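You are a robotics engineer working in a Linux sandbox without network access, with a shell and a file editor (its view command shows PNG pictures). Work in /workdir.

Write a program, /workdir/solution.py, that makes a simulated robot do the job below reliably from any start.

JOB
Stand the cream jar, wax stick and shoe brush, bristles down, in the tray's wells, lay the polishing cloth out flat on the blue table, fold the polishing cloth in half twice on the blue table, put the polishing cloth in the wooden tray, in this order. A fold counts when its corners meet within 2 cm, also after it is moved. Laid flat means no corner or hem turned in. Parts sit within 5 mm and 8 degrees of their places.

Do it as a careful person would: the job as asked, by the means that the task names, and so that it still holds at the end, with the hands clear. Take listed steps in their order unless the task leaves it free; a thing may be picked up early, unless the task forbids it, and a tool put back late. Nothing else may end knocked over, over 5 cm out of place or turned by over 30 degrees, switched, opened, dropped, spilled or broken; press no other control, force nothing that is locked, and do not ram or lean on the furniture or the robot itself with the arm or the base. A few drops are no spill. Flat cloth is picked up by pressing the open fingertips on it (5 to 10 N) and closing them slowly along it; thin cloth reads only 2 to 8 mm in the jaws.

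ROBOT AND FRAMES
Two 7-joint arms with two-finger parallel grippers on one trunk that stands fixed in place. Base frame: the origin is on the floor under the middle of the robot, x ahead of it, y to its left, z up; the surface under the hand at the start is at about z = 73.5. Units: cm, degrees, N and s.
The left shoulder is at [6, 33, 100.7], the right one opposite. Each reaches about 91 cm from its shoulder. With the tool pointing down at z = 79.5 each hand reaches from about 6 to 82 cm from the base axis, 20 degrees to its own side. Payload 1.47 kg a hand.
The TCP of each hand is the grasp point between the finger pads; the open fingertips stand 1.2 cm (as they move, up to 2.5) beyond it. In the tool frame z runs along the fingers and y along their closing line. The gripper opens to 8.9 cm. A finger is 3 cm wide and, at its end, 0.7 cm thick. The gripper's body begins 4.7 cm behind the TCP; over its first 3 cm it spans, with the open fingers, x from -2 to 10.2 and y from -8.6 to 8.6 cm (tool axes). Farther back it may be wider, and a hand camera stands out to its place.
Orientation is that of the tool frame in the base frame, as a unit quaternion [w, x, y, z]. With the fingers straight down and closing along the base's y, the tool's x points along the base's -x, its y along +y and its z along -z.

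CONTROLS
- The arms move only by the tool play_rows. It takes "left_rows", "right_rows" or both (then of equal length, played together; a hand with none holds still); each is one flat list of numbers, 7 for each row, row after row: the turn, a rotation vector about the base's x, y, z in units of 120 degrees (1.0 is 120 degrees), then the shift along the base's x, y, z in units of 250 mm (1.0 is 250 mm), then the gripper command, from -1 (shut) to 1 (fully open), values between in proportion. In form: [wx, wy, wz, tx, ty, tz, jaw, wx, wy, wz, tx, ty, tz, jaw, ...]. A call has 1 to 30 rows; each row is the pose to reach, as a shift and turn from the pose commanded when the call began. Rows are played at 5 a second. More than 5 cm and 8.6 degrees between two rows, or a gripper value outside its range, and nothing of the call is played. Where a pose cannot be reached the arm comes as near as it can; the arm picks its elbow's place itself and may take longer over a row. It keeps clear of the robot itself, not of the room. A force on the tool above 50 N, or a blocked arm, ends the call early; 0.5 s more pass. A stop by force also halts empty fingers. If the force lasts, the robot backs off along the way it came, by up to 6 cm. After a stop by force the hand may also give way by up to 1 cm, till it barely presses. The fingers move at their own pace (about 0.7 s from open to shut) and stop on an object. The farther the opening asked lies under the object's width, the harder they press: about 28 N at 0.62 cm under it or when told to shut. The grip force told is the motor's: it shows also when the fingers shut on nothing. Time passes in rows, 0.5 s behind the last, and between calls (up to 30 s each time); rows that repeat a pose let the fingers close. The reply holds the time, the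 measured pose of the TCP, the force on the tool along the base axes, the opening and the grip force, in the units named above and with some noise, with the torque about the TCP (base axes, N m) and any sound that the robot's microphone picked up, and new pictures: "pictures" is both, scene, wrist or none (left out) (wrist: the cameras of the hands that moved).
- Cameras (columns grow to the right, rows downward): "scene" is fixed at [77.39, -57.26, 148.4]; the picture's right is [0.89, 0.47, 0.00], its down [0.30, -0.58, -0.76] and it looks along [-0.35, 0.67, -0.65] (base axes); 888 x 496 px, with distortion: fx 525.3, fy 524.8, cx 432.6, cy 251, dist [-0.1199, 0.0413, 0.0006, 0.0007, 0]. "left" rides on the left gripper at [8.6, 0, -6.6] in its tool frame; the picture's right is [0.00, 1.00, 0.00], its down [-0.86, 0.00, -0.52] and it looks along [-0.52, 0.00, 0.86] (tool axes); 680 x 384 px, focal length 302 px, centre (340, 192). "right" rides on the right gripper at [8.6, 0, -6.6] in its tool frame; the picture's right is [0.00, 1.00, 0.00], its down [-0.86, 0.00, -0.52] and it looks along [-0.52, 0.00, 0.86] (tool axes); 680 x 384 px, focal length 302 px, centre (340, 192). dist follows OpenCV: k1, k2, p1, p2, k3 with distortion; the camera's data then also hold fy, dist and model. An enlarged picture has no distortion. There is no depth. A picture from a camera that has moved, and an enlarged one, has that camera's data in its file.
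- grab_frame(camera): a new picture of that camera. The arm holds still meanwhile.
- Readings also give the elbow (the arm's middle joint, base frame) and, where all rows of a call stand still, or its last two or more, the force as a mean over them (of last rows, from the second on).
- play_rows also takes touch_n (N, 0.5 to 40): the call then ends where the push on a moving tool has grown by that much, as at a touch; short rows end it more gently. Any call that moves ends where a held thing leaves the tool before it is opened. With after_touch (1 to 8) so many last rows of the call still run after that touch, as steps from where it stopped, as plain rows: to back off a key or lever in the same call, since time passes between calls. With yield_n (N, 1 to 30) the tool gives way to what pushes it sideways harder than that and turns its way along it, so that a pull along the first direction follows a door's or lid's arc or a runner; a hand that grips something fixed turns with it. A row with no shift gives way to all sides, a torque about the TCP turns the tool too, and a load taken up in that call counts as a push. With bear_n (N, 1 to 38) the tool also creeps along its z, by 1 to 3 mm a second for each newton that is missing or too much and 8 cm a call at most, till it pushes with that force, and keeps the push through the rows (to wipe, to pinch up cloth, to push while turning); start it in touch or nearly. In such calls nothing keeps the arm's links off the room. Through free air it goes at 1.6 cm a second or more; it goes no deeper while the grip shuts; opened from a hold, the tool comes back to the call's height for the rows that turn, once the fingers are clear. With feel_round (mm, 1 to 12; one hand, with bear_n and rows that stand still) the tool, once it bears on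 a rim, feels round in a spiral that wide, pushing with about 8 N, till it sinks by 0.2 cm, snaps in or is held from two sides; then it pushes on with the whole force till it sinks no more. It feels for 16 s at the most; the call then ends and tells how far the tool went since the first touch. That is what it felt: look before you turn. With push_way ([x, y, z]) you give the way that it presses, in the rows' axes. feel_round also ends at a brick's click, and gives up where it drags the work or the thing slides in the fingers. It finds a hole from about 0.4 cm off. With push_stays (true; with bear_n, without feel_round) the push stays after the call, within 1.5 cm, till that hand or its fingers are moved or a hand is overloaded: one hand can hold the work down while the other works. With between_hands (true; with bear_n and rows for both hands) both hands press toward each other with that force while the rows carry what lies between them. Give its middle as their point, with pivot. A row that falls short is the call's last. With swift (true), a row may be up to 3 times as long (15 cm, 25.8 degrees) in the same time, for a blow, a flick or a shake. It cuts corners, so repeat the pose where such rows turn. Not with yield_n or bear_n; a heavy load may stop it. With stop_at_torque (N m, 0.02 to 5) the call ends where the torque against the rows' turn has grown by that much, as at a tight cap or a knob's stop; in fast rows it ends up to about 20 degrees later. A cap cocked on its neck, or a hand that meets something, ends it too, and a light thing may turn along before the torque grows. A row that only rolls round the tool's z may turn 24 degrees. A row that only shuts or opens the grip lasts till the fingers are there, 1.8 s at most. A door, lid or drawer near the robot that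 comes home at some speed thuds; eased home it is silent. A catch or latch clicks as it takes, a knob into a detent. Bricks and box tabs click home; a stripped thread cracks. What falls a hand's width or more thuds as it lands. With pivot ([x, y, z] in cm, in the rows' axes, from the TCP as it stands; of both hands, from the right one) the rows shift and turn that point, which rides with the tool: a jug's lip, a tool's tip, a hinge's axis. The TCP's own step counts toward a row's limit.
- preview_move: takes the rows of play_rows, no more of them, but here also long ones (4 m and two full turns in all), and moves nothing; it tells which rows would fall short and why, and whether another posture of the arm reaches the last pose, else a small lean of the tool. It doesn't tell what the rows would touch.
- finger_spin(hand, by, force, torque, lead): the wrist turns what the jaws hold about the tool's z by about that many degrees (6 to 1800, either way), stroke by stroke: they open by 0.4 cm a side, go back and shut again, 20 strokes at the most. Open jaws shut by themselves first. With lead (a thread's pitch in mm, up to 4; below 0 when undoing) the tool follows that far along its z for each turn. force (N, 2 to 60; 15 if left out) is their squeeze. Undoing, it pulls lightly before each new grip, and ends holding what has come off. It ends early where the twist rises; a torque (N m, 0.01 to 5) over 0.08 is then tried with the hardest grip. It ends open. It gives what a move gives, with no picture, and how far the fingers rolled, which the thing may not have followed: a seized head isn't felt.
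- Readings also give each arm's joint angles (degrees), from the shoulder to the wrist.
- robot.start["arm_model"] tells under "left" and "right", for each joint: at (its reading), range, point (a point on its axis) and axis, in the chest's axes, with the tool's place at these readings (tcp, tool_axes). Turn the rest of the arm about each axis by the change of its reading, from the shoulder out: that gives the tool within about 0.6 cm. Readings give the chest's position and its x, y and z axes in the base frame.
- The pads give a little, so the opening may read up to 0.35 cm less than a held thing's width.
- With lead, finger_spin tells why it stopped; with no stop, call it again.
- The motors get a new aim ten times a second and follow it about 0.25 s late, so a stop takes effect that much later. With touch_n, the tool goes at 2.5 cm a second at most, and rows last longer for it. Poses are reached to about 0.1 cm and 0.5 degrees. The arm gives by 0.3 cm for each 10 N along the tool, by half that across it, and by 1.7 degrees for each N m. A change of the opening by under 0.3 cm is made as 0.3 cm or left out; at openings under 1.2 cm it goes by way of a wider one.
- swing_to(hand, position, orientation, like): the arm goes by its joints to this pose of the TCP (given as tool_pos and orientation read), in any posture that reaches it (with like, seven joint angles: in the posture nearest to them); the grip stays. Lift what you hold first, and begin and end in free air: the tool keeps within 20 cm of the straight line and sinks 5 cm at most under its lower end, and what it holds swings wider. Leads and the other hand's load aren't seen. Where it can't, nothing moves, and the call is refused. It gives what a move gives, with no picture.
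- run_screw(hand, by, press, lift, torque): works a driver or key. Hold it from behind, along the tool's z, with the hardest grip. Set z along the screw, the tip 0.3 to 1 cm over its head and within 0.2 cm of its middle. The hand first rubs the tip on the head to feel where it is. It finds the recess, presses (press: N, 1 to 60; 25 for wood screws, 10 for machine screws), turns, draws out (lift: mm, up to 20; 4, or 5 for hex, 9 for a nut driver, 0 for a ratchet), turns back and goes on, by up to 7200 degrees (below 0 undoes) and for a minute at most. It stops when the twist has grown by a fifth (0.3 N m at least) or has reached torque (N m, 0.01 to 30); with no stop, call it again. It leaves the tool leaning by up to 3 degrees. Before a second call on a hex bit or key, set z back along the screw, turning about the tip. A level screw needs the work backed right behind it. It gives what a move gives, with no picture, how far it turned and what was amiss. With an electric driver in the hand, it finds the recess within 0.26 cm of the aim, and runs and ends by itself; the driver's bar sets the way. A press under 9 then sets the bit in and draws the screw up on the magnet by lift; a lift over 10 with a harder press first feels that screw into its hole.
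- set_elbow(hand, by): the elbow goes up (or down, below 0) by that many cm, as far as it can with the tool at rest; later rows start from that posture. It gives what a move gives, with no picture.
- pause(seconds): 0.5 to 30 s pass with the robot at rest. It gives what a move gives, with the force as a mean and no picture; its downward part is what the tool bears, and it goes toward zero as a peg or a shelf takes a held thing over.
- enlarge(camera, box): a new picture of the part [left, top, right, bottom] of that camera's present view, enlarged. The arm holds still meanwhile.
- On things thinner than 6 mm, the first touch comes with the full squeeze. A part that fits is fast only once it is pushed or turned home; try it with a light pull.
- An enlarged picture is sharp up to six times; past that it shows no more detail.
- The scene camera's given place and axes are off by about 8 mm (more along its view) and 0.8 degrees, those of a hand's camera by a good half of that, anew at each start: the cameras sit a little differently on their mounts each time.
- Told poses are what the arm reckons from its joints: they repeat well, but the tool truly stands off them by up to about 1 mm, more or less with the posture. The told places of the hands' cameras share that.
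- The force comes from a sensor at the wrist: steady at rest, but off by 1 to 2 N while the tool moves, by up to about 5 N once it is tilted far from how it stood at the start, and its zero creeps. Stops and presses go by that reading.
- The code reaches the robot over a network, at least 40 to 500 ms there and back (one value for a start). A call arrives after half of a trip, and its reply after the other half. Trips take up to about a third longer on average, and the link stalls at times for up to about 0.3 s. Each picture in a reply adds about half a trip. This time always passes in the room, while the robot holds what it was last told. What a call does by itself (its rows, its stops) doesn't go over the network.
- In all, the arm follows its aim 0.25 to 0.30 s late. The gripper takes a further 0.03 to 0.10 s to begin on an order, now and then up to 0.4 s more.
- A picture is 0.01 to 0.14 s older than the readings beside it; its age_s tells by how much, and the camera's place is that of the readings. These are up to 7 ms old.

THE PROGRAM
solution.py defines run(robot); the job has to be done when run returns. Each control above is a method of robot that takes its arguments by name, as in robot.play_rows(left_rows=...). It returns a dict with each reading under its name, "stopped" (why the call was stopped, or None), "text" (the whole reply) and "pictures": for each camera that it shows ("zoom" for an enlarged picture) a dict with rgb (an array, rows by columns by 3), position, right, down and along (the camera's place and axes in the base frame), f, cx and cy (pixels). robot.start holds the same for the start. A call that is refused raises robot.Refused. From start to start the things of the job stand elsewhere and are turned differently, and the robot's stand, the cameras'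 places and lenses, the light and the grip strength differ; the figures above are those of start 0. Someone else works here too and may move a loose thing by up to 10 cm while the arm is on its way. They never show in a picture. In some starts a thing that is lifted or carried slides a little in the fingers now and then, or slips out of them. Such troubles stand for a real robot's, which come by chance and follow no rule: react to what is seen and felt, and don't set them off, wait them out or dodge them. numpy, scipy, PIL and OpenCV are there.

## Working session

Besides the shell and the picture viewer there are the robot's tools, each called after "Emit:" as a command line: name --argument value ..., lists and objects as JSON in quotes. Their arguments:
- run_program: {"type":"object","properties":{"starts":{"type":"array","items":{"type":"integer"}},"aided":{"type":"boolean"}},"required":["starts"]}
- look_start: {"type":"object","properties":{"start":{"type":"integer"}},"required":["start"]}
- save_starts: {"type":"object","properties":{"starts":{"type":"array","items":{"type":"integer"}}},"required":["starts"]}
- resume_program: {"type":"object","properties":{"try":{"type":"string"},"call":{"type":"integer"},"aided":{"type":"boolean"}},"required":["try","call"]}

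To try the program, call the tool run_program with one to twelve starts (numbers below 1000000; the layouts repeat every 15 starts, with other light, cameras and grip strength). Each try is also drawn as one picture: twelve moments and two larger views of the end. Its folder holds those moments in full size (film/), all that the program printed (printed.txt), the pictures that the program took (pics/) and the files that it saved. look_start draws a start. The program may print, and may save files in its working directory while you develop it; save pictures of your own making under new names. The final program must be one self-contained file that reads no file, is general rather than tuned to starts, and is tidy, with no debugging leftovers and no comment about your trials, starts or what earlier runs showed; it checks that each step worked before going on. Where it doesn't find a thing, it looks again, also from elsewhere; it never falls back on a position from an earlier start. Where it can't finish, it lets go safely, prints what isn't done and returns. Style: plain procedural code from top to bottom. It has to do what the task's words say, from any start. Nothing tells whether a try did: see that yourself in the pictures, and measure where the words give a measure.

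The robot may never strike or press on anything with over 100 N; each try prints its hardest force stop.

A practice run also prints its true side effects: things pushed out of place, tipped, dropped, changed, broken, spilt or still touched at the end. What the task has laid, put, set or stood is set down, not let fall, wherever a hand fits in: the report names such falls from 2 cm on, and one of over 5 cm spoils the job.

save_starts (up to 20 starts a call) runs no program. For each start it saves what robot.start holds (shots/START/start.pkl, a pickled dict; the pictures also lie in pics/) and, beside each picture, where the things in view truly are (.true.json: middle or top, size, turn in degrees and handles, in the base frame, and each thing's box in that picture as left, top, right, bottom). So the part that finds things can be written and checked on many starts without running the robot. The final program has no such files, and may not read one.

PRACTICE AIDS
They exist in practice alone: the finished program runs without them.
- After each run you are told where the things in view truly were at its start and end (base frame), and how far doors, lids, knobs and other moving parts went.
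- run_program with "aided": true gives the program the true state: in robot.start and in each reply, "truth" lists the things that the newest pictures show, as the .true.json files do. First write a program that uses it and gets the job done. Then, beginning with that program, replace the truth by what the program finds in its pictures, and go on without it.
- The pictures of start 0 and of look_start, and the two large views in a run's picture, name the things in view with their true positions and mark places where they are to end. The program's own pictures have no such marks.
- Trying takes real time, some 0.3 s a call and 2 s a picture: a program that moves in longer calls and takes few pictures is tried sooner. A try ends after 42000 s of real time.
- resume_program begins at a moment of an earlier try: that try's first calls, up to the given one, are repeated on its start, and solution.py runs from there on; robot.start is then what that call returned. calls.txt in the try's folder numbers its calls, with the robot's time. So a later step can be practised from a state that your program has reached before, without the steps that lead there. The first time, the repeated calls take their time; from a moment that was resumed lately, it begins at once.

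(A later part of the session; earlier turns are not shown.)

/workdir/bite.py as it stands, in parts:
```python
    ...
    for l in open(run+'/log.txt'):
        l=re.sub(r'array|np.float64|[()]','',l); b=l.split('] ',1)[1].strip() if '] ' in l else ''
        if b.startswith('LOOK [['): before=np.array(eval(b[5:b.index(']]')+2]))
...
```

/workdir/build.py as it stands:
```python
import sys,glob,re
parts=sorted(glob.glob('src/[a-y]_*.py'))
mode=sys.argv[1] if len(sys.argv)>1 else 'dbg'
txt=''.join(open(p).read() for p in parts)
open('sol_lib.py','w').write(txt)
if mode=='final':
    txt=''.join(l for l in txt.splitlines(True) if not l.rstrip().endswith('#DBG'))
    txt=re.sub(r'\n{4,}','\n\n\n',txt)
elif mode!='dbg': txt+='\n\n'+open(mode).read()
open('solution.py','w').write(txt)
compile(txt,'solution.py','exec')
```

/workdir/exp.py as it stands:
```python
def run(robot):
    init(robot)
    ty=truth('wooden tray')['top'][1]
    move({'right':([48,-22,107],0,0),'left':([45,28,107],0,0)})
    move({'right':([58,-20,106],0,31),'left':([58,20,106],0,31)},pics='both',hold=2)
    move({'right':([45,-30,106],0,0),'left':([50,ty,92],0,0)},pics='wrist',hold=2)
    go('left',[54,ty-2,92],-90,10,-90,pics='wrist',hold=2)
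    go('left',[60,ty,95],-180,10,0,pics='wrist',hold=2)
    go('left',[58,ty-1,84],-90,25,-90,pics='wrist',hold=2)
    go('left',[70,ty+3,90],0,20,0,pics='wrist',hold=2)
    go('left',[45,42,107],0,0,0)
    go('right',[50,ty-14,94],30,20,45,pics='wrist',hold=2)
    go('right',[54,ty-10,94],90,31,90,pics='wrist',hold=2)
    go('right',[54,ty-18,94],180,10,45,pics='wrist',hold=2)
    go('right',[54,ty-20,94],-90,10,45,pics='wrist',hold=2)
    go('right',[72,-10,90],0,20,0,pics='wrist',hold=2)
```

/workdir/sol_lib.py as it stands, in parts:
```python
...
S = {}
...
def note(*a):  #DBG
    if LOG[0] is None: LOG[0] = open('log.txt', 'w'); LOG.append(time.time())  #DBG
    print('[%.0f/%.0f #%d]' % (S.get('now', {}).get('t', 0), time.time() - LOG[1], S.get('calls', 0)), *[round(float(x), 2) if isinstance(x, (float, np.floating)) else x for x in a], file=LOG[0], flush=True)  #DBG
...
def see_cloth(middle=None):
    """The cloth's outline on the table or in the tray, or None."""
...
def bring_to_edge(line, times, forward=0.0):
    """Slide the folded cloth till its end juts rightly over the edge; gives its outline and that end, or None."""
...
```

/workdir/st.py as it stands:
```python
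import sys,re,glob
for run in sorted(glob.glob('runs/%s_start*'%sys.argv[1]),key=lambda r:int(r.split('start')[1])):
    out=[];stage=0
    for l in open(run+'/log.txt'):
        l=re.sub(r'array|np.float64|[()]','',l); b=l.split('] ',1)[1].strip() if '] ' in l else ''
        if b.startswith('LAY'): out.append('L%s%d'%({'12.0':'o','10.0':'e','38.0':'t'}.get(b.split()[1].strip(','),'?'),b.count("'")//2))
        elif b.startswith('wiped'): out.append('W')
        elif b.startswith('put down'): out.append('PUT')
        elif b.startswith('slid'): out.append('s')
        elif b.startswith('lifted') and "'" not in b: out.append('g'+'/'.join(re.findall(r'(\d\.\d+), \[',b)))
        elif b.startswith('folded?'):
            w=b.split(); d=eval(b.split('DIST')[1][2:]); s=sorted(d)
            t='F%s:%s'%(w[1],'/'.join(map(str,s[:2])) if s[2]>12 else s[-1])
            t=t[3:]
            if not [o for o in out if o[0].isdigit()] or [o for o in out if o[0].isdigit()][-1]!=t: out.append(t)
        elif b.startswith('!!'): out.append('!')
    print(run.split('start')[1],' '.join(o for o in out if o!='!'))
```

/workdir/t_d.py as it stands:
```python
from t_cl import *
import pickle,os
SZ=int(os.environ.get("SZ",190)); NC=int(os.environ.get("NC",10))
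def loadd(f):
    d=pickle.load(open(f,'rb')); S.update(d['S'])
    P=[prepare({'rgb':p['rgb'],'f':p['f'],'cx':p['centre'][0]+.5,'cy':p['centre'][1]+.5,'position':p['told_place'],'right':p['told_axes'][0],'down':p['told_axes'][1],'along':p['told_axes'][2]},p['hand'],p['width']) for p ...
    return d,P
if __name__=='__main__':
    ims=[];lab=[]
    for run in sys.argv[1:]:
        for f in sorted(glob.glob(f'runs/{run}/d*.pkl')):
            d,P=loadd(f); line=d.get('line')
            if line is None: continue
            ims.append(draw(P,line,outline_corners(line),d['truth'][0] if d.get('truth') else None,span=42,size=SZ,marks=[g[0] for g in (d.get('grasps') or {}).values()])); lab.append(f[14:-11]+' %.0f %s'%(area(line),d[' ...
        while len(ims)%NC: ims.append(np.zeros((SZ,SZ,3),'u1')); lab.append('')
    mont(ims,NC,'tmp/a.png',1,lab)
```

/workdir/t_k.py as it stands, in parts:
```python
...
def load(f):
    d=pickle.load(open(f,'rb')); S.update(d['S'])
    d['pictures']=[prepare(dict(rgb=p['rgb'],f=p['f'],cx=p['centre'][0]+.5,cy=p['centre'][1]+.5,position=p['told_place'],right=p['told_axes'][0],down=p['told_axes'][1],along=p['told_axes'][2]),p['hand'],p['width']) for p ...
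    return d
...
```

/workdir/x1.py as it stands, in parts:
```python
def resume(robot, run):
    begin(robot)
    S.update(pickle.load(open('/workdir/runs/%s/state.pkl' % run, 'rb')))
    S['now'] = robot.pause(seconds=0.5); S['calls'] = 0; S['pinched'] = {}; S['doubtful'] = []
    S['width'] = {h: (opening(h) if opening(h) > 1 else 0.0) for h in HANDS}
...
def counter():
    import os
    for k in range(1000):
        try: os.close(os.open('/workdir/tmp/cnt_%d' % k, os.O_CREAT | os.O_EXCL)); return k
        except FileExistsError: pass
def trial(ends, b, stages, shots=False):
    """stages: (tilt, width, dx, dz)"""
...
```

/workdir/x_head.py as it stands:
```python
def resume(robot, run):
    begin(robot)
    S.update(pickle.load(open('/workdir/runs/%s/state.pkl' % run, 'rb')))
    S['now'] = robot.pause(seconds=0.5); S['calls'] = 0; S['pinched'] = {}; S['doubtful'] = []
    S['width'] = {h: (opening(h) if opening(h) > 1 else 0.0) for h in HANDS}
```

```bash
cd /workdir && grep INHAND runs/076_start18/log.txt | sed 's/array//g; s/np.float64//g; s/[()]//g' | cut -c1-220; echo; grep INHAND runs/077_start18/log.txt | sed 's/array//g; s/np.float64//g; s/[()]//g' | cut -c1-220; ls runs/076_start18; cat mont.py; cat bite.py ply.py
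```

```text
[506/65 #20] INHAND down 4.51/0N/z1 4.54/0N/z0 [-0.7,  0.1], 0.9 [-1.3,  0.3], 1.3
[509/76 #21] INHAND 19, 2.5 2.40/0N/z1 2.30/0N/z6 [-0.6,  0.3], 0.8 [-0.7,  0.6], 1.1
[512/92 #22] INHAND 3, 2.15 2.05/1N/z2 2.08/0N/z5 [0. , 1.3], 1.1 [0. , 2.4], 2.2
[514/107 #23] INHAND 3, 1.6 1.44/0N/z4 1.47/0N/z6 [0.5, 1.5], 1.3 [0.5, 2.5], 2.3
[516/121 #24] INHAND 3, 1.6 1.44/0N/z0 1.47/0N/z0 [0.4, 1.8], 1.3 [0.4, 3. ], 2.5
[519/135 #25] INHAND 3, 1.2 1.22/1N/z0 1.09/0N/z0 [0.3, 2. ], 1.4 [0.3, 3.3], 2.7
[522/152 #26] INHAND 3, 0.7 0.70/3N/z1 0.58/0N/z0 [0.3, 2. ], 1.4 [0.5, 3.3], 2.7
[529/197 #27] INHAND 3, 0 0.32/11N/z4 0.29/19N/z0 [0.3, 2.1], 1.4 [0.3, 3.3], 2.6
[532/217 #28] INHAND lift 0.29/11N/z0 0.29/19N/z0 [0.5, 4.5], 1.4 [0.5, 5.8], 2.7

[506/64 #20] INHAND down 4.51/0N/z0 4.54/0N/z0 [-0.7,  0.1], 0.8 [-1.3,  0.3], 1.2
[509/75 #21] INHAND 19, 2.2 2.05/0N/z1 2.05/0N/z6 [-0.6,  0.2], 0.6 [-0.8,  0.7], 1.1
[511/91 #22] INHAND 3, 1.8 1.76/0N/z1 1.66/0N/z5 [0. , 1.2], 1.0 [0. , 1.4], 1.2
[514/107 #23] INHAND 3, 1.3 1.22/0N/z2 1.31/3N/z12 [0.3, 1.2], 1.0 [0.3, 1.4], 1.2
[516/122 #24] INHAND 3, 1.3 1.15/0N/z0 1.31/4N/z2 [0.2, 1.3], 1.0 [0.1, 1.4], 1.1
[519/138 #25] INHAND 3, 0.7 0.64/2N/z1 1.25/17N/z0 [0.1, 1.4], 1.0 [0. , 1.6], 1.2
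[521/155 #26] INHAND 3, 0 0.38/20N/z4 1.15/27N/z0 [-0.1,  1.5], 1.0 [-0.2,  1.7], 1.2
[524/173 #27] INHAND lift 0.29/28N/z0 1.15/27N/z0 [-0.4,  2.5], -0.4 [0.1, 4.1], 1.1
calls.txt
cu_021_0.png
cu_022_1.png
cu_023_2.png
cu_024_3.png
cu_025_4.png
cu_026_5.png
cu_027_6.png
d016_end.pkl
film
film.png
log.txt
pics
printed.txt
solution.py
import sys,cv2,numpy as np
def mont(files,cols,out,scale=1.0,labels=None):
    ims=[cv2.imread(f) if isinstance(f,str) else f for f in files]
    ims=[cv2.resize(i,None,fx=scale,fy=scale,interpolation=cv2.INTER_AREA) for i in ims]
    h=max(i.shape[0] for i in ims); w=max(i.shape[1] for i in ims)
    rows=(len(ims)+cols-1)//cols
    M=np.zeros((rows*h,cols*w,3),np.uint8)
    for k,i in enumerate(ims):
        r,c=divmod(k,cols); M[r*h:r*h+i.shape[0],c*w:c*w+i.shape[1]]=i
        l=labels[k] if labels else (files[k][-28:] if isinstance(files[k],str) else str(k))
        cv2.putText(M,l,(c*w+3,r*h+14),0,0.45,(0,0,0),3);cv2.putText(M,l,(c*w+3,r*h+14),0,0.45,(0,255,0),1)
    cv2.imwrite(out,M)
if __name__=='__main__':
    mont(sys.argv[4:],int(sys.argv[2]),sys.argv[1],float(sys.argv[3]))
import sys,re,glob,numpy as np
np.set_printoptions(precision=1,suppress=True,linewidth=200)
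for run in sorted(glob.glob('runs/%s_start*'%sys.argv[1]),key=lambda r:int(r.split('start')[1])):
    want=None
    for l in open(run+'/log.txt'):
        l=re.sub(r'array|np.float64|[()]','',l); b=l.split('] ',1)[1].strip() if '] ' in l else ''
        if b.startswith('LOOK [['): before=np.array(eval(b[5:b.index(']]')+2]))
        if b.startswith('touched'): touch=re.findall(r'([-\d.]+) *\]',b)
        if b.startswith('lifted') and "'" not in b: want='/'.join(re.findall(r'(\d\.\d+), \[',b))
        elif b.startswith('LOOK'): want=None
        elif want and b.startswith('snap carried'):
            c=np.array(eval(b[13:b.index(']]')+2])); T=np.array([[float(x) for x in t.split(',')] for t in re.findall(r'\[([^\[\]]+)\]',b[b.index(']]')+2:])])
            h=int(np.argmin([np.linalg.norm(c-t,axis=1).min() for t in T])); k=[i for i in np.argsort(before[:,2]) if before[i,0]<38]
            print(run.split('start')[1],want,'LR'[h],touch,'before',*[before[i,[0,2]]-[34,73.5] for i in k],'| in hand',*[(c[i]-T[h]+[0,0,2.45]) for i in k]); want=None
import sys,re,glob,pickle
from t_d import *
np.set_printoptions(precision=1,suppress=True,linewidth=200,sign=' ',floatmode='fixed')
A=[]
for run in sorted(sum([glob.glob('runs/%s_start*'%r) for r in sys.argv[1:]],[])):
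    D=[pickle.load(open(f,'rb')) for f in sorted(glob.glob(run+'/d*_see.pkl'))]
    for a,b in zip(D,D[1:]):
        if a['line'] is None or b['line'] is None or not a['truth'] or not b['truth']: continue
        if area(a['line'])>380 and area(b['line'])<260:
            c,e=np.array(a['truth'][0]),np.array(b['truth'][0])
            o=np.argsort(c[:,0]); n,f=o[:2],o[2:]
            f=f[np.argsort(c[f,2]+e[f,2])]            # bottom, top
            bn=[k for k in n if (k-f[0])%2][0]; tn=[k for k in n if k!=bn][0]
            m=e[f].mean(0)
            row=np.r_[(c[tn]-c[bn])[:2],(c[f[1]]-c[f[0]])[:2],e[tn]-m,e[bn]-m]
            print(run[5:8],run[-3:],'near T-B',row[:2],'far T-B',row[2:4],'| after: inner',row[4:7],'outer',row[7:],'max %.1f'%cdist(e,e).max())
            if cdist(e,e).max()<4: A.append(row)
print(np.mean(A,0),np.std(A,0))
```

```bash
cd /workdir && python3 ply.py 062 069 070 071; python3 bite.py 062 | cut -c1-200; python3 st.py 069; python3 st.py 070; nproc; free -g
```

```text
062 t15 near T-B [ 0.2 -0.1] far T-B [ 1.6 -1.9] | after: inner [ 1.0 -0.7  0.0] outer [ 0.8 -0.6  0.6] max 2.4
062 t16 near T-B [ 0.2  0.0] far T-B [ 0.1 -0.2] | after: inner [ 0.7 -0.4  0.4] outer [-0.8 -0.2  0.6] max 1.4
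062 t17 near T-B [ 0.2  0.1] far T-B [-0.1 -0.3] | after: inner [ 0.1 -0.1  0.2] outer [-0.8 -0.2  0.5] max 1.1
062 t19 near T-B [ 0.4  0.2] far T-B [ 0.7  0.7] | after: inner [-1.1 -0.2  0.9] outer [ 0.5 -0.4  0.8] max 1.8
062 t20 near T-B [ 0.5 -0.4] far T-B [ 0.7 -0.2] | after: inner [ 0.5  0.0  0.2] outer [-0.1  0.4  0.8] max 1.1
062 t21 near T-B [ 0.1  0.0] far T-B [ 0.0 -0.1] | after: inner [ 0.4  0.2  0.4] outer [-0.6  0.7  0.7] max 1.2
062 t22 near T-B [-0.3  0.0] far T-B [-0.2 -0.4] | after: inner [-0.4 -0.3  0.6] outer [-14.0  12.2   1.2] max 18.7
062 t23 near T-B [ 0.4  0.0] far T-B [-0.5  0.3] | after: inner [ 0.4  0.3  0.5] outer [-0.1  0.2  0.6] max 0.9
062 t24 near T-B [-0.4 -0.1] far T-B [-0.7 -0.7] | after: inner [ 0.4 -0.4  0.3] outer [-1.4  0.3  1.5] max 2.4
062 t25 near T-B [ 0.2  0.3] far T-B [ 0.3 -0.9] | after: inner [ 0.2  0.0  0.2] outer [-0.2  0.3  0.5] max 1.0
062 t29 near T-B [ 2.3  7.5] far T-B [ 0.8  0.4] | after: inner [-10.2  11.6   0.8] outer [-0.2  0.2  0.9] max 15.6
071 t18 near T-B [-0.5  0.2] far T-B [-0.1 -0.3] | after: inner [ 0.2  0.8  0.5] outer [-1.5  0.3  0.6] max 1.8
[ 0.1  0.0  0.2 -0.4  0.3 -0.0  0.4 -0.4  0.1  0.7] [ 0.3  0.2  0.6  0.7  0.5  0.4  0.2  0.7  0.4  0.3]
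15 0.29/0.29 R ['0.18', '0.24'] before [-1.1  0.1] [-0.9  0.4] | in hand [-0.1 -1.4  1.2] [ 0.  -1.5  1.3]
15 0.38/0.38 L ['0.44', '0.35'] before [-1.  -0.3] [-1.4  0.2] [-1.1  0.2] [-1.   0.6] | in hand [-0.1  1.3  0.5] [0.1 1.4 1.1] [-0.   1.6  0.5] [0.1 1.3 1.5]
16 0.25/0.29 R ['0.19', '0.26'] before [-1.5 -0.5] [-1.3  0.2] | in hand [-0.1 -1.3  0.4] [-0.  -1.8  1.8]
16 0.4/0.4 L ['0.49', '0.46'] before [-0.8  0.1] [-0.7  0.6] [-1.3  0.7] [0.1 1. ] | in hand [-0.1  0.9  0.5] [-0.   1.6  0.7] [-0.1  1.4  1.7] [0.2 1.6 0.8]
17 0.28/0.25 R ['0.26', '0.22'] before [-1.2 -0.2] [-1.   0.4] | in hand [-0.  -1.6  1.4] [ 0.1 -1.4  1.5]
17 0.45/0.39 L ['0.54', '0.32'] before [-1.6 -0.4] [-1.7  0.1] [-1.5  0.1] [-0.9  0.6] | in hand [-0.1  1.3  0.6] [0.1 1.5 1.1] [-0.   1.5  0.8] [0.1 1.8 1.2]
19 0.32/0.27 R ['0.23', '0.26'] before [-1.  0.] [-1.4  0.1] | in hand [-0.1 -1.4  0.4] [-0.  -1.6  2. ]
19 0.41/0.41 L ['0.46', '0.41'] before [-1.5 -0.6] [-0.8 -0.5] [-1.8  0.5] [-0.1  0.7] | in hand [-0.1  0.9  0.1] [-0.1  1.5  0.5] [-0.1  1.8  2.1] [0.1 1.8 0.9]
20 0.29/0.24 R ['0.2', '0.21'] before [-1.4 -0.5] [-0.9  0.4] | in hand [-0.  -1.1  0.8] [ 0.1 -1.3  1.6]
20 0.43/0.41 L ['0.46', '0.33'] before [-1.  -0.2] [-1.2  0.1] [-1.2  1.2] [-0.9  1.6] | in hand [-0.1  1.3  0.6] [-0.   1.7  1.2] [0.1 1.7 1.6] [0.2 1.6 1.7]
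21 0.2/0.28 R ['0.17', '0.22'] before [-1.4 -0.2] [-1.3  0.1] | in hand [-0.1 -1.3  0.5] [ 0.  -1.   2.2]
21 0.48/0.41 L ['0.42', '0.39'] before [-0.9  0.1] [-0.7  0.2] [-1.2  0.9] [-0.5  1. ] | in hand [-0.1  1.5  0.7] [0.  1.4 0.8] [0.  1.  1.6] [0.1 0.9 1.3]
22 0.24/0.2 R ['0.19', '0.22'] before [-1.2 -0.1] [-1.5 -0.1] | in hand [ -2.4  11.1 -11.1] [-0.  -1.8  1.3]
22 0.4/0.4 L ['0.36', '0.44'] before [-2.6 -0.7] [-2.3 -0.5] [-2.1  0. ] | in hand [-0.1  0.2  1.5] [0.  1.  1.9] [0.1 1.2 2.1]
23 0.24/0.27 R ['0.17', '0.22'] before [-1.5 -0.4] [-1.1  0.2] | in hand [-0.1 -1.3  0.9] [-0.  -1.2  1.3]
23 0.41/0.48 L ['0.45', '0.37'] before [-1.1  0.1] [-0.9  0.5] [-1.3  0.7] [-0.8  0.8] | in hand [-0.1  1.6  0.6] [-0.   1.3  0.7] [-0.   1.3  1.3] [0.1 1.4 1.3]
24 0.28/0.28 R ['0.27', '0.29'] before [-1.  -0.1] [-1.4  0.2] | in hand [-0.  -1.5  0.5] [-0.  -1.6  1.9]
24 0.44/0.44 L ['0.53', '0.45'] before [-1.7 -0.3] [-1.8  0.2] [-1.1  0.2] [-0.1  1.8] | in hand [-0.2  0.6  1.1] [-0.1  1.7  2. ] [-0.1  1.4  1. ] [0.1 1.4 1. ]
25 0.19/0.29 R ['0.18', '0.19'] before [-1.5 -0.2] [-1.3  0.3] | in hand [ 0.1 -0.8  1. ] [ 0.1 -1.   1.4]
29 0.28/0.2 R ['0.15', '0.15'] before [1.7 0.1] [-0.6  0.7] | in hand [-0.7  9.9 -8.3] [-0.  -1.4  1. ]
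29 0.4/0.4 L ['0.3', '0.35'] before [-1.6 -0.5] [-1.  0.] [-1.2  0.7] | in hand [0.1 1.3 0.8] [0.2 1.5 1.3] [0.3 1.2 1.4]
0 
2 
4 
5 
6 
7 
9 
11 
0 
7 
11 
2
               total        used        free      shared  buff/cache   available
Mem:               3           0           3           0           0           3
Swap:              0           0           0
```

```bash
cd /workdir && python3 mont.py tmp/a.png 7 0.5 runs/076_start18/cu_*.png runs/077_start18/cu_*.png
```

```text
(no output)
```

View /workdir/tmp/a.png

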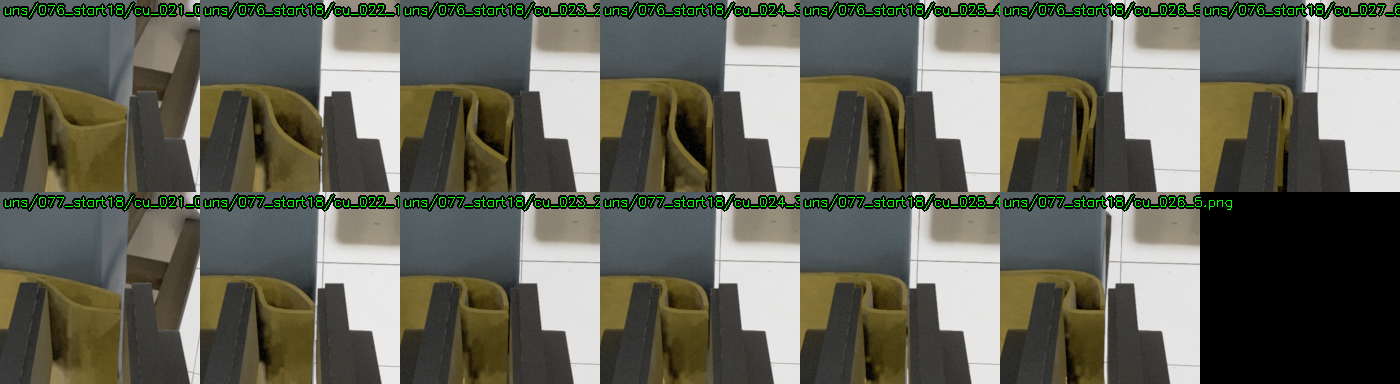

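```bash
cd /workdir && cat > gap.py <<'EOF'
import sys,re,glob
for run in sorted(sum([glob.glob('runs/%s_start*'%r) for r in sys.argv[2:]],[])):
    last=None
    try: L=open(run+'/log.txt').readlines()
    except: continue
    for l in L:
        l=re.sub(r'array|np.float64|[()]','',l); b=l.split('] ',1)[1].strip() if '] ' in l else ''
        if b.startswith('folded? '+sys.argv[1]) and 'DIST' in b:
            w=b.split(); d=eval(b.split('DIST')[1][2:]); s=sorted(d)
            if sys.argv[1]=='2' and float(w[3])>20: continue
            if sys.argv[1]=='1' and (float(w[3])<20 or float(w[2])>20): continue
            t=(w[2],w[3],w[4],s[-1] if sys.argv[1]=='2' else s[:2])
            if t!=last: print(run[5:],*t)
            last=t
EOF
python3 gap.py 2 062 071 | paste - - - ; echo; python3 gap.py 1 062 071 | paste - - -
```

```text
062_start15 15.19 15.69 227.86 2.4	062_start15 15.3 15.8 229.37 2.4	062_start15 15.3 15.6 229.2 0.9
062_start15 15.28 15.4 227.05 0.7	062_start16 15.16 15.76 228.12 1.4	062_start16 15.27 16.0 227.02 1.5
062_start16 15.19 15.69 226.13 1.4	062_start16 15.19 15.46 224.86 1.5	062_start17 15.08 15.19 222.96 1.1
062_start17 15.3 15.3 226.45 1.3	062_start17 15.0 15.3 221.46 0.9	062_start19 15.17 15.86 229.72 1.8
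062_start19 15.17 15.73 226.85 2.0	062_start19 15.44 15.62 224.72 1.6	062_start20 14.95 15.66 224.4 1.1
062_start20 15.19 15.31 222.49 1.3	062_start20 15.0 15.76 222.1 2.9	062_start20 15.11 15.6 224.32 2.3
062_start20 14.97 15.88 223.31 2.5	062_start20 14.94 15.61 223.06 1.7	062_start20 14.9 15.5 223.4 1.8
062_start20 15.27 15.41 226.28 1.5	062_start21 15.09 15.71 224.83 1.2	062_start21 15.06 15.79 226.94 1.2
062_start21 15.17 15.56 222.86 1.2	062_start21 15.34 15.38 226.87 1.2	062_start22 15.27 15.56 223.28 18.7
062_start22 14.8 15.2 214.79 18.6	062_start22 14.87 15.51 217.44 18.5	062_start23 15.11 15.53 224.41 0.9
062_start23 15.15 15.73 224.36 1.0	062_start23 15.19 15.4 224.99 0.8	062_start23 15.19 15.2 220.87 0.7
062_start24 15.07 15.71 227.0 2.4	062_start24 15.17 15.56 221.76 2.7	062_start24 15.3 15.6 224.37 2.2
062_start25 15.1 15.1 218.11 1.0	062_start25 15.2 15.3 217.8 1.4	062_start25 15.3 15.37 219.28 1.6
062_start25 15.39 15.42 221.07 1.4	062_start25 15.44 15.51 223.17 1.7	062_start25 15.32 15.61 224.85 1.7
062_start25 15.2 15.5 225.54 1.7	062_start25 15.19 15.61 226.03 1.6	062_start29 15.0 15.42 219.61 15.6
062_start29 15.34 15.37 217.31 15.5	062_start29 14.9 15.28 218.01 15.5	062_start29 15.07 15.28 221.47 16.0
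071_start18 15.49 15.61 227.06 1.8	071_start18 15.3 15.8 233.4 1.9	071_start18 15.5 15.6 232.62 1.7
071_start18 15.31 15.5 221.87 13.4		

062_start15 15.11 30.19 441.41 [0.4, 2.6]	062_start15 15.15 30.82 441.02 [0.7, 2.5]	062_start15 15.16 30.44 443.03 [0.4, 2.5]
062_start16 14.96 30.14 436.88 [0.3, 0.5]	062_start16 14.97 29.99 433.22 [0.5, 0.7]	062_start17 15.04 30.25 438.29 [0.4, 0.5]
062_start17 15.11 30.61 437.93 [0.4, 0.6]	062_start18 15.0 30.36 439.11 [0.7, 0.7]	062_start18 15.1 30.1 436.6 [0.5, 0.6]
062_start18 15.1 30.17 424.84 [0.7, 2.8]	062_start18 15.07 29.45 418.35 [0.8, 2.1]	062_start18 15.1 29.69 419.65 [0.8, 1.7]
062_start18 15.2 29.76 419.89 [0.7, 1.2]	062_start18 15.1 29.39 420.85 [0.7, 1.7]	062_start18 15.11 28.75 413.01 [0.8, 1.6]
062_start19 14.91 30.46 438.94 [0.4, 1.1]	062_start19 15.0 30.5 437.61 [0.5, 1.0]	062_start20 14.97 30.4 440.66 [0.8, 0.8]
062_start20 15.08 30.5 441.07 [0.8, 1.1]	062_start21 15.04 30.2 437.07 [0.1, 0.3]	062_start21 15.05 30.13 435.68 [0.1, 0.3]
062_start22 15.13 29.81 436.5 [0.3, 0.5]	062_start22 15.08 29.87 432.86 [0.3, 0.5]	062_start23 14.99 30.19 439.84 [0.6, 0.6]
062_start23 15.1 30.1 435.6 [0.6, 0.7]	062_start24 15.11 30.5 446.74 [0.3, 1.0]	062_start24 15.18 30.6 445.83 [0.5, 1.0]
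062_start25 15.18 30.03 433.37 [0.5, 1.0]	062_start25 15.23 29.75 432.05 [0.6, 0.9]	062_start29 14.88 30.28 429.0 [1.0, 6.1]
062_start29 15.1 30.1 430.29 [0.8, 7.5]	062_start29 15.1 30.49 429.88 [0.8, 7.6]	062_start29 15.1 30.67 425.08 [0.9, 8.0]
062_start29 15.0 30.2 427.41 [0.9, 7.9]	071_start18 15.15 30.11 434.25 [0.5, 0.6]	071_start18 15.18 30.18 441.26 [0.5, 0.7]
```

```bash
cd /workdir && wc -l xl*.py exp.py; grep -n "^def " xl3.py xl4.py xl5.py xl6.py xlib.py xlib2.py | cut -c1-170; for r in runs/0[2-6]*; do if [ -f $r/solution.py ]; then echo -n "$(basename $r | cut -c1-3) "; fi; done | tr ' ' '\n' | uniq | tr '\n' ' '; python3 - <<'EOF'
import pickle,glob
f=sorted(glob.glob('/workdir/shots/*/start.pkl'))[0]
d=pickle.load(open(f,'rb'));print(d['arm_model']['left'])
EOF
```

```text
   58 xl3.py
   25 xl4.py
   31 xl5.py
   48 xl6.py
   27 xl7.py
  119 xlib.py
  155 xlib2.py
   16 exp.py
  479 total
xl3.py:1:def edgeshot(hand, tag):
xl3.py:7:def to_edge():
xl3.py:14:def sweep(tips, forward, ahead=4.5, height=1.1):
xl3.py:20:def variants(line, pitch, V):
xl3.py:36:def scoop(line, bite=3.0, w=4.5, roll=4.0, push=0.35, shots=True):
xl3.py:53:def rest_of_stow(held, forward):
xl4.py:1:def closeup(hand, xy, tag):
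xl4.py:8:def tipshot(hand, tag):
xl4.py:13:def wipe(corner, out, inside, n, turn=0.0, pin=25.0):
xl5.py:1:def edge_pose2(hand, y, x, height, tilt, width):
xl5.py:6:def roll2(y, stages):
xl5.py:11:def inhand(tag):
xl5.py:15:def trial(line, stages, shots=False, tag=''):
xl6.py:1:def inhand(tag):
xl6.py:5:def trial(line, stages, shots=False, tag='', inside=1.0):
xl6.py:35:def roll3(tips, st):
xl6.py:43:def swing(hand, p, like):
xlib.py:3:def closeup(hand, xy, tag):
xlib.py:11:def corner(i):
xlib.py:14:def press(hand, spot, heading, width, push=2.0, pitch=0.0):
xlib.py:21:def tipshot(hand, tag):
xlib.py:27:def open_edge():
xlib.py:33:def restore(hand):
xlib.py:45:def dists():
xlib.py:48:def end_fold(line, bite=3.0, width=4.5, roll=4.5, push=0.4, over=0.0, tilt=32.0, peak=10.5):
xlib.py:73:def edgeshot(hand, tag):
xlib.py:80:def rubs(hand, steps):
xlib.py:86:def rubs2(steps):
xlib.py:94:def wide_fold(line, w, push, unload=None, dx=0.0):
xlib.py:114:def right_edge():
xlib2.py:1:def edgeshot(hand, tag):
xlib2.py:8:def rubs(steps):
xlib2.py:16:def closing(w, push, n=None, to=0.0):
xlib2.py:19:def setup(widths, line=None):
xlib2.py:28:def touch(hand, g):
xlib2.py:31:def finish(paths):
xlib2.py:39:def chords():
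xlib2.py:45:def trial(grasps, tag, steps):
xlib2.py:56:def lead(w, pl, pr, n):
xlib2.py:60:def moved(grasps, d):
xlib2.py:63:def strip_axes(line):
xlib2.py:67:def inch(line, w0=3.2, w1=1.5, back=3.4, half=7.0, push=0.35):
xlib2.py:82:def narrow_fold(line, inside=0.5, pitch=10.0, w=4.0, stations=None):
xlib2.py:97:def along(grasps):
xlib2.py:102:def trial2(grasps, tag, w, pl, pr):
xlib2.py:119:def strip_ends(line):
xlib2.py:123:def slide_to_edge(line, y, over=1.5, hand='left', back=4.5):
xlib2.py:133:def end_fold(line, y, tilt=22.0, w=4.5, inside=0.25, bite=1.75, last=-15.0, peak=11.5):
020 021 022 023 024 025 026 027 028 029 030 031 032 033 034 035 036 037 038 039 040 041 042 043 044 045 046 047 048 049 050 051 052 053 054 055 056 057 058 059 060 061 062 063 064 065 066 067 068 069 {'at': [-19.15, -15.68, -25.63, 127.81, -7.27, 66.47, 139.0], 'range': [[-175.0, 175.0], [-116.0, 118.0], [-175.0, 175.0], [-3.0, 181.0], [-175.0, 175.0], [-95.0, 178.0], [-175.0, 175.0]], 'point': [[6.0, 33.0, 0.0], [6.0, 33.0, 0.0], [-1.48, 30.4, 28.21], [2.08, 34.04, 29.49], [27.45, 57.42, 22.92], [27.45, 57.42, 22.92], [33.2, 62.41, 13.23]], 'axis': [[0.0, 0.0, -1.0], [-0.328, 0.9447, 0.0], [0.2553, 0.0886, -0.9628], [-0.6891, 0.7151, -0.1169], [-0.6923, -0.6021, 0.3977], [-0.6565, 0.7543, -0.0008], [-0.0017, -0.0005, 1.0]], 'slides': [False, False, False, False, False, False, False], 'tcp': [33.23, 62.42, -1.75], 'tool_axes': [[-1.0, -0.0006, -0.0017], [-0.0006, 1.0, 0.0005], [0.0017, 0.0005, -1.0]]}
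```

View /workdir/runs/071_start18/film.png

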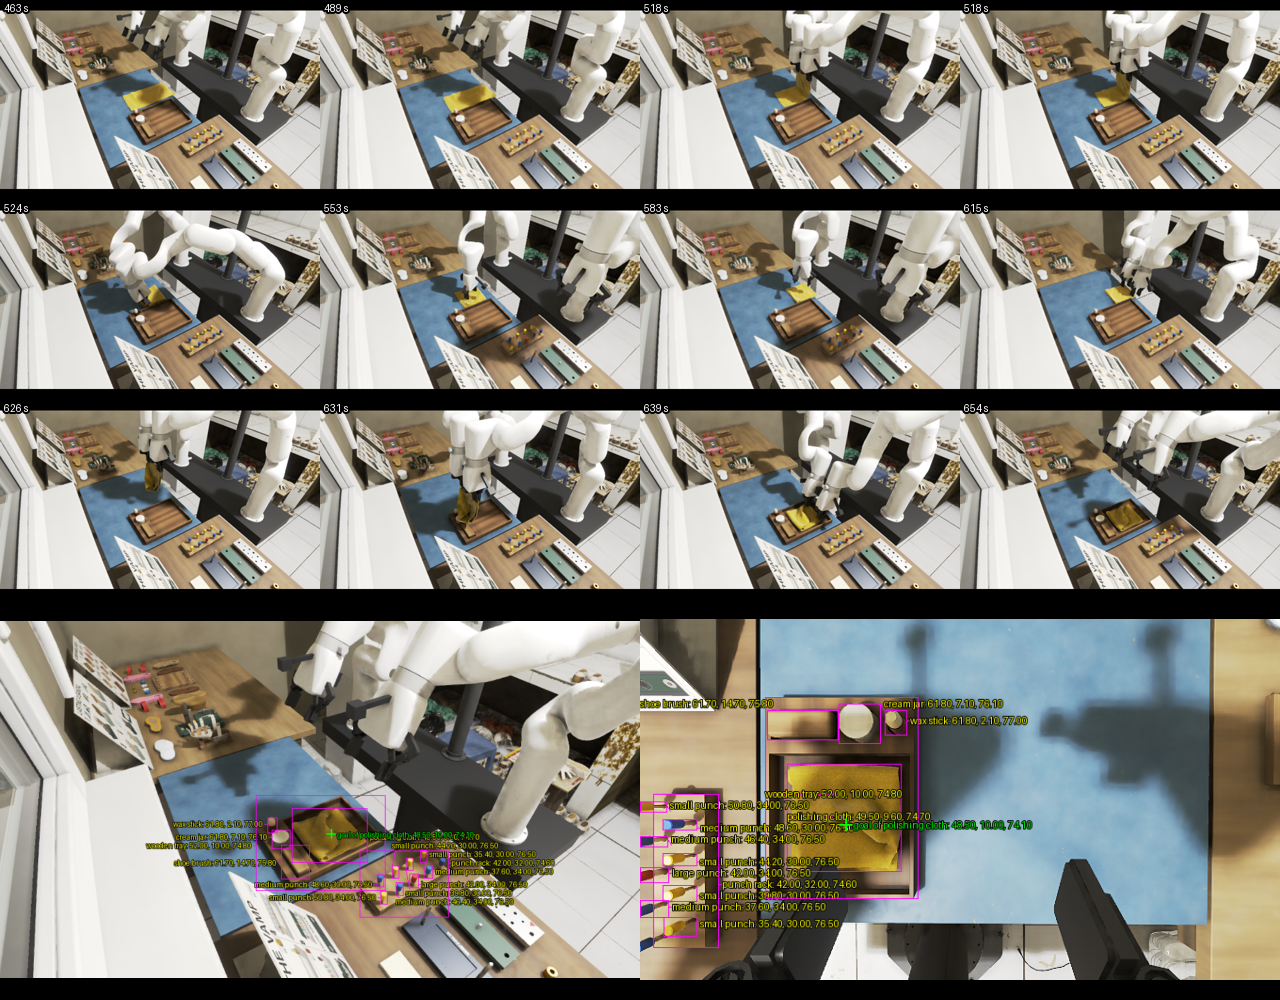

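```bash
cd /workdir && rm -f tmp/cnt_* && cat x_head.py xl7.py > x1.py && cat >> x1.py <<'EOF'
V = [(5.5, [(19, 6.6), (19, 5.05), (12.5, 4.98), (6, 4.72), (1, 4.15), (0, 3.7), (0, 3.7, 0, 0.35), (0, 1.0, -2.7, 0.35), (0, 0, -3.5, 0.35)]),
     (4.4, [(19, 5.6), (19, 4.0), (10, 3.8), (2, 3.2), (0, 2.6), (0, 2.6, 0, 0.35), (0, 1.0, -1.6, 0.35), (0, 0, -2.4, 0.35)])]
def run(robot):
    resume(robot, '062_start18'); S['edge'] = 34.0; k = counter(); note('VAR', V[k]); S['zoomed'] = None
    global zooms; zooms = lambda l: None
    line, ends = bring_to_edge(see_cloth(), 1)
    trial(ends, *V[k], shots=True)
EOF
python3 build.py x1.py; cat > ih.sh <<'EOF'
for r in "$@"; do echo == $r; grep INHAND runs/${r}_start*/log.txt | sed 's/array//g; s/np.float64//g; s/[()]//g; s/.*INHAND//; s/  */ /g' | cut -c1-200; done
EOF
chmod +x ih.sh
```

```text
(no output)
```

Emit:
resume_program --try "062_start18" --call 204 --aided true

```text
start 18: the program ran to its end; ended at 531 s after 48 calls; force stops 0; side effects: care cloth is still touched; picture: runs/078_start18/film.png
truly, at the start (base frame, cm): shoe brush middle [75.7, -3.3, 75.2], turned -40.0 degrees; cream jar middle [71.9, -20.2, 75.5], turned 167.0 degrees; wax stick middle [52.4, -11.0, 76.4], turned 103.0 degrees; polishing cloth middle [67.2, -18.1, 75.4], its own corners [[65.7, -7.0, 73.6], [68.6, -16.3, 73.6], [76.6, -29.5, 74.0], [58.5, -17.2, 73.7]], 29% lying open; blue table top [59.0, -9.5, 73.5], turned 0.0 degrees; wooden tray top [48.5, 10.0, 74.1], turned -90.0 degrees; ninth strap end middle [58.6, -48.8, 82.3], turned to 125.0 degrees (shut 0.0, open 125.0); first strap end middle [62.2, -48.3, 82.2], turned to 125.0 degrees (shut 0.0, open 125.0); second strap end middle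 [64.5, -48.3, 82.2], turned to 125.0 degrees (shut 0.0, open 125.0); eighth strap end middle [58.6, -55.2, 82.3], turned to 125.0 degrees (shut 0.0, open 125.0); third strap end middle [67.0, -48.7, 82.2], turned to 125.0 degrees (shut 0.0, open 125.0); seventh strap end middle [62.9, -55.6, 82.2], turned to 125.0 degrees (shut 0.0, open 125.0); moulded upper middle [61.2, -52.1, 78.1], turned 0.0 degrees; sixth strap end middle [65.4, -55.2, 82.2], turned to 125.0 degrees (shut 0.0, open 125.0); fourth strap end middle [68.9, -51.2, 82.2], turned to 125.0 degrees (shut 0.0, open 125.0); fifth strap end middle [67.5, -53.8, 82.2], turned to 125.0 degrees (shut 0.0, open 125.0)
truly, at the end (base frame, cm): shoe brush middle [61.7, 14.7, 75.8], turned -90.0 degrees; cream jar middle [61.8, 7.1, 76.1], turned -119.0 degrees; wax stick middle [61.8, 2.1, 77.0], turned 14.0 degrees; polishing cloth middle [46.5, -9.6, 74.4], its own corners [[61.1, -16.5, 73.6], [35.4, -15.6, 78.4], [34.6, -16.2, 78.1], [60.0, -17.4, 74.0]], 46% lying open; blue table top [59.0, -9.5, 73.5], turned 0.0 degrees; wooden tray top [48.5, 10.0, 74.1], turned -90.0 degrees; wooden tray middle [52.0, 10.0, 74.8], turned -90.0 degrees; small punch middle [35.4, 30.0, 76.5], turned -90.0 degrees; small punch middle [39.8, 30.0, 76.5], turned -90.0 degrees; small punch middle [44.2, 30.0, 76.5], turned -90.0 degrees; medium punch middle [48.6, 30.0, 76.5], turned -90.0 degrees; punch rack middle [42.0, 32.0, 74.6], turned -90.0 degrees; medium punch middle [33.2, 34.0, 76.5], turned -90.0 degrees; medium punch middle [37.6, 34.0, 76.5], turned -90.0 degrees; large punch middle [42.0, 34.0, 76.5], turned -90.0 degrees; medium punch middle [46.4, 34.0, 76.5], turned -90.0 degrees
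truly, parts that move: ninth strap end turns from 0 (shut) to 125 (open) degrees: 125 at the start, 125 to 125 on the way, 125 at the end; first strap end turns from 0 (shut) to 125 (open) degrees: 125 at the start, 125 to 125 on the way, 125 at the end; second strap end turns from 0 (shut) to 125 (open) degrees: 125 at the start, 125 to 125 on the way, 125 at the end; eighth strap end turns from 0 (shut) to 125 (open) degrees: 125 at the start, 125 to 125 on the way, 125 at the end; third strap end turns from 0 (shut) to 125 (open) degrees: 125 at the start, 125 to 125 on the way, 125 at the end; seventh strap end turns from 0 (shut) to 125 (open) degrees: 125 at the start, 125 to 125 on the way, 125 at the end; sixth strap end turns from 0 (shut) to 125 (open) degrees: 125 at the start, 125 to 125 on the way, 125 at the end; fourth strap end turns from 0 (shut) to 125 (open) degrees: 125 at the start, 125 to 125 on the way, 125 at the end
```

Emit:
resume_program --try "062_start18" --call 204 --aided true

```text
start 18: the program ran to its end; ended at 526 s after 45 calls; force stops 0; side effects: care cloth is still touched; picture: runs/079_start18/film.png
truly, at the start (base frame, cm): shoe brush middle [75.7, -3.3, 75.2], turned -40.0 degrees; cream jar middle [71.9, -20.2, 75.5], turned 167.0 degrees; wax stick middle [52.4, -11.0, 76.4], turned 103.0 degrees; polishing cloth middle [67.2, -18.1, 75.4], its own corners [[65.7, -7.0, 73.6], [68.6, -16.3, 73.6], [76.6, -29.5, 74.0], [58.5, -17.2, 73.7]], 29% lying open; blue table top [59.0, -9.5, 73.5], turned 0.0 degrees; wooden tray top [48.5, 10.0, 74.1], turned -90.0 degrees; ninth strap end middle [58.6, -48.8, 82.3], turned to 125.0 degrees (shut 0.0, open 125.0); first strap end middle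 [62.2, -48.3, 82.2], turned to 125.0 degrees (shut 0.0, open 125.0); second strap end middle [64.5, -48.3, 82.2], turned to 125.0 degrees (shut 0.0, open 125.0); eighth strap end middle [58.6, -55.2, 82.3], turned to 125.0 degrees (shut 0.0, open 125.0); third strap end middle [67.0, -48.7, 82.2], turned to 125.0 degrees (shut 0.0, open 125.0); seventh strap end middle [62.9, -55.6, 82.2], turned to 125.0 degrees (shut 0.0, open 125.0); moulded upper middle [61.2, -52.1, 78.1], turned 0.0 degrees; sixth strap end middle [65.4, -55.2, 82.2], turned to 125.0 degrees (shut 0.0, open 125.0); fourth strap end middle [68.9, -51.2, 82.2], turned to 125.0 degrees (shut 0.0, open 125.0); fifth strap end middle [67.5, -53.8, 82.2], turned to 125.0 degrees (shut 0.0, open 125.0)
truly, at the end (base frame, cm): shoe brush middle [61.7, 14.7, 75.8], turned -90.0 degrees; cream jar middle [61.8, 7.1, 76.1], turned -119.0 degrees; wax stick middle [61.8, 2.1, 77.0], turned 14.0 degrees; polishing cloth middle [46.3, -9.8, 74.5], its own corners [[60.9, -16.7, 73.6], [35.1, -15.7, 78.8], [35.0, -16.4, 78.3], [59.7, -17.6, 74.0]], 46% lying open; blue table top [59.0, -9.5, 73.5], turned 0.0 degrees; wooden tray top [48.5, 10.0, 74.1], turned -90.0 degrees; wooden tray middle [52.0, 10.0, 74.8], turned -90.0 degrees; small punch middle [35.4, 30.0, 76.5], turned -90.0 degrees; small punch middle [39.8, 30.0, 76.5], turned -90.0 degrees; small punch middle [44.2, 30.0, 76.5], turned -90.0 degrees; medium punch middle [48.6, 30.0, 76.5], turned -90.0 degrees; punch rack middle [42.0, 32.0, 74.6], turned -90.0 degrees; medium punch middle [33.2, 34.0, 76.5], turned -90.0 degrees; medium punch middle [37.6, 34.0, 76.5], turned -90.0 degrees; large punch middle [42.0, 34.0, 76.5], turned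 -90.0 degrees; medium punch middle [46.4, 34.0, 76.5], turned -90.0 degrees
truly, parts that move: ninth strap end turns from 0 (shut) to 125 (open) degrees: 125 at the start, 125 to 125 on the way, 125 at the end; first strap end turns from 0 (shut) to 125 (open) degrees: 125 at the start, 125 to 125 on the way, 125 at the end; second strap end turns from 0 (shut) to 125 (open) degrees: 125 at the start, 125 to 125 on the way, 125 at the end; eighth strap end turns from 0 (shut) to 125 (open) degrees: 125 at the start, 125 to 125 on the way, 125 at the end; third strap end turns from 0 (shut) to 125 (open) degrees: 125 at the start, 125 to 125 on the way, 125 at the end; seventh strap end turns from 0 (shut) to 125 (open) degrees: 125 at the start, 125 to 125 on the way, 125 at the end; sixth strap end turns from 0 (shut) to 125 (open) degrees: 125 at the start, 125 to 125 on the way, 125 at the end; fourth strap end turns from 0 (shut) to 125 (open) degrees: 125 at the start, 125 to 125 on the way, 125 at the end
```

```bash
cd /workdir && ./ih.sh 078 079; python3 mont.py tmp/a.png 8 0.45 runs/078_start18/cu_*.png runs/079_start18/cu_*.png
```

```text
== 078
 down 6.59/0N/z1 6.66/0N/z0 [-0.7, 0. ], 1.9 [-1.3, 0. ], 2.1
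 19, 5.05 5.06/0N/z0 5.06/0N/z1 [-0.7, 0. ], 1.6 [-1. , 0.1], 1.8
 12.5, 4.98 5.06/0N/z0 4.96/0N/z1 [-0.8, 0.1], 1.1 [-0.8, 0.3], 1.3
 6, 4.72 4.64/0N/z1 4.74/0N/z3 [-0.5, 1.1], 1.5 [-0.6, 1.2], 1.6
 1, 4.15 4.03/0N/z3 4.03/0N/z4 [0.2, 1.5], 1.4 [0.1, 1.7], 1.6
 0, 3.7 3.65/0N/z4 3.68/0N/z5 [0.7, 1.6], 1.4 [0.6, 1.7], 1.5
 0, 3.7 3.65/0N/z0 3.65/0N/z0 [0.7, 1.9], 1.6 [0.5, 1.9], 1.6
 0, 1.0 0.99/0N/z0 1.28/10N/z0 [1.4, 2.5], 1.8 [0.5, 2.1], 1.4
 0, 0 0.29/27N/z4 1.12/28N/z0 [1. , 2.4], 1.8 [0.4, 1.9], 1.3
 lift 0.29/28N/z0 1.12/28N/z0 [1.4, 4.9], 1.8 [0.6, 4.6], 1.5
== 079
 down 5.60/0N/z0 5.63/0N/z0 [-0.6, 0. ], 1.3 [-1.2, 0. ], 1.5
 19, 4.0 3.78/0N/z1 3.97/0N/z3 [-0.8, -0.1], 1.0 [-1.1, 0.3], 1.5
 10, 3.8 3.78/0N/z3 3.71/0N/z6 [-0.4, 1.2], 1.7 [-0.6, 1.5], 2.0
 2, 3.2 3.01/0N/z3 3.07/0N/z7 [0.2, 2. ], 1.8 [0.1, 2.2], 2.0
 0, 2.6 2.50/0N/z3 2.50/0N/z6 [0.9, 2.2], 1.9 [0.7, 2.3], 2.0
 0, 2.6 2.50/0N/z0 2.50/0N/z0 [0.9, 2.3], 1.9 [0.7, 2.5], 2.1
 0, 1.0 0.96/0N/z0 1.09/10N/z0 [0.9, 2.8], 2.3 [0.6, 2.7], 2.2
 0, 0 0.29/12N/z2 0.29/27N/z0 [0.7, 2.7], 2.1 [0.6, 2.3], 1.7
 lift 0.29/11N/z0 0.29/28N/z0 [1.1, 5.3], 2.2 [1. , 4.8], 1.7
```

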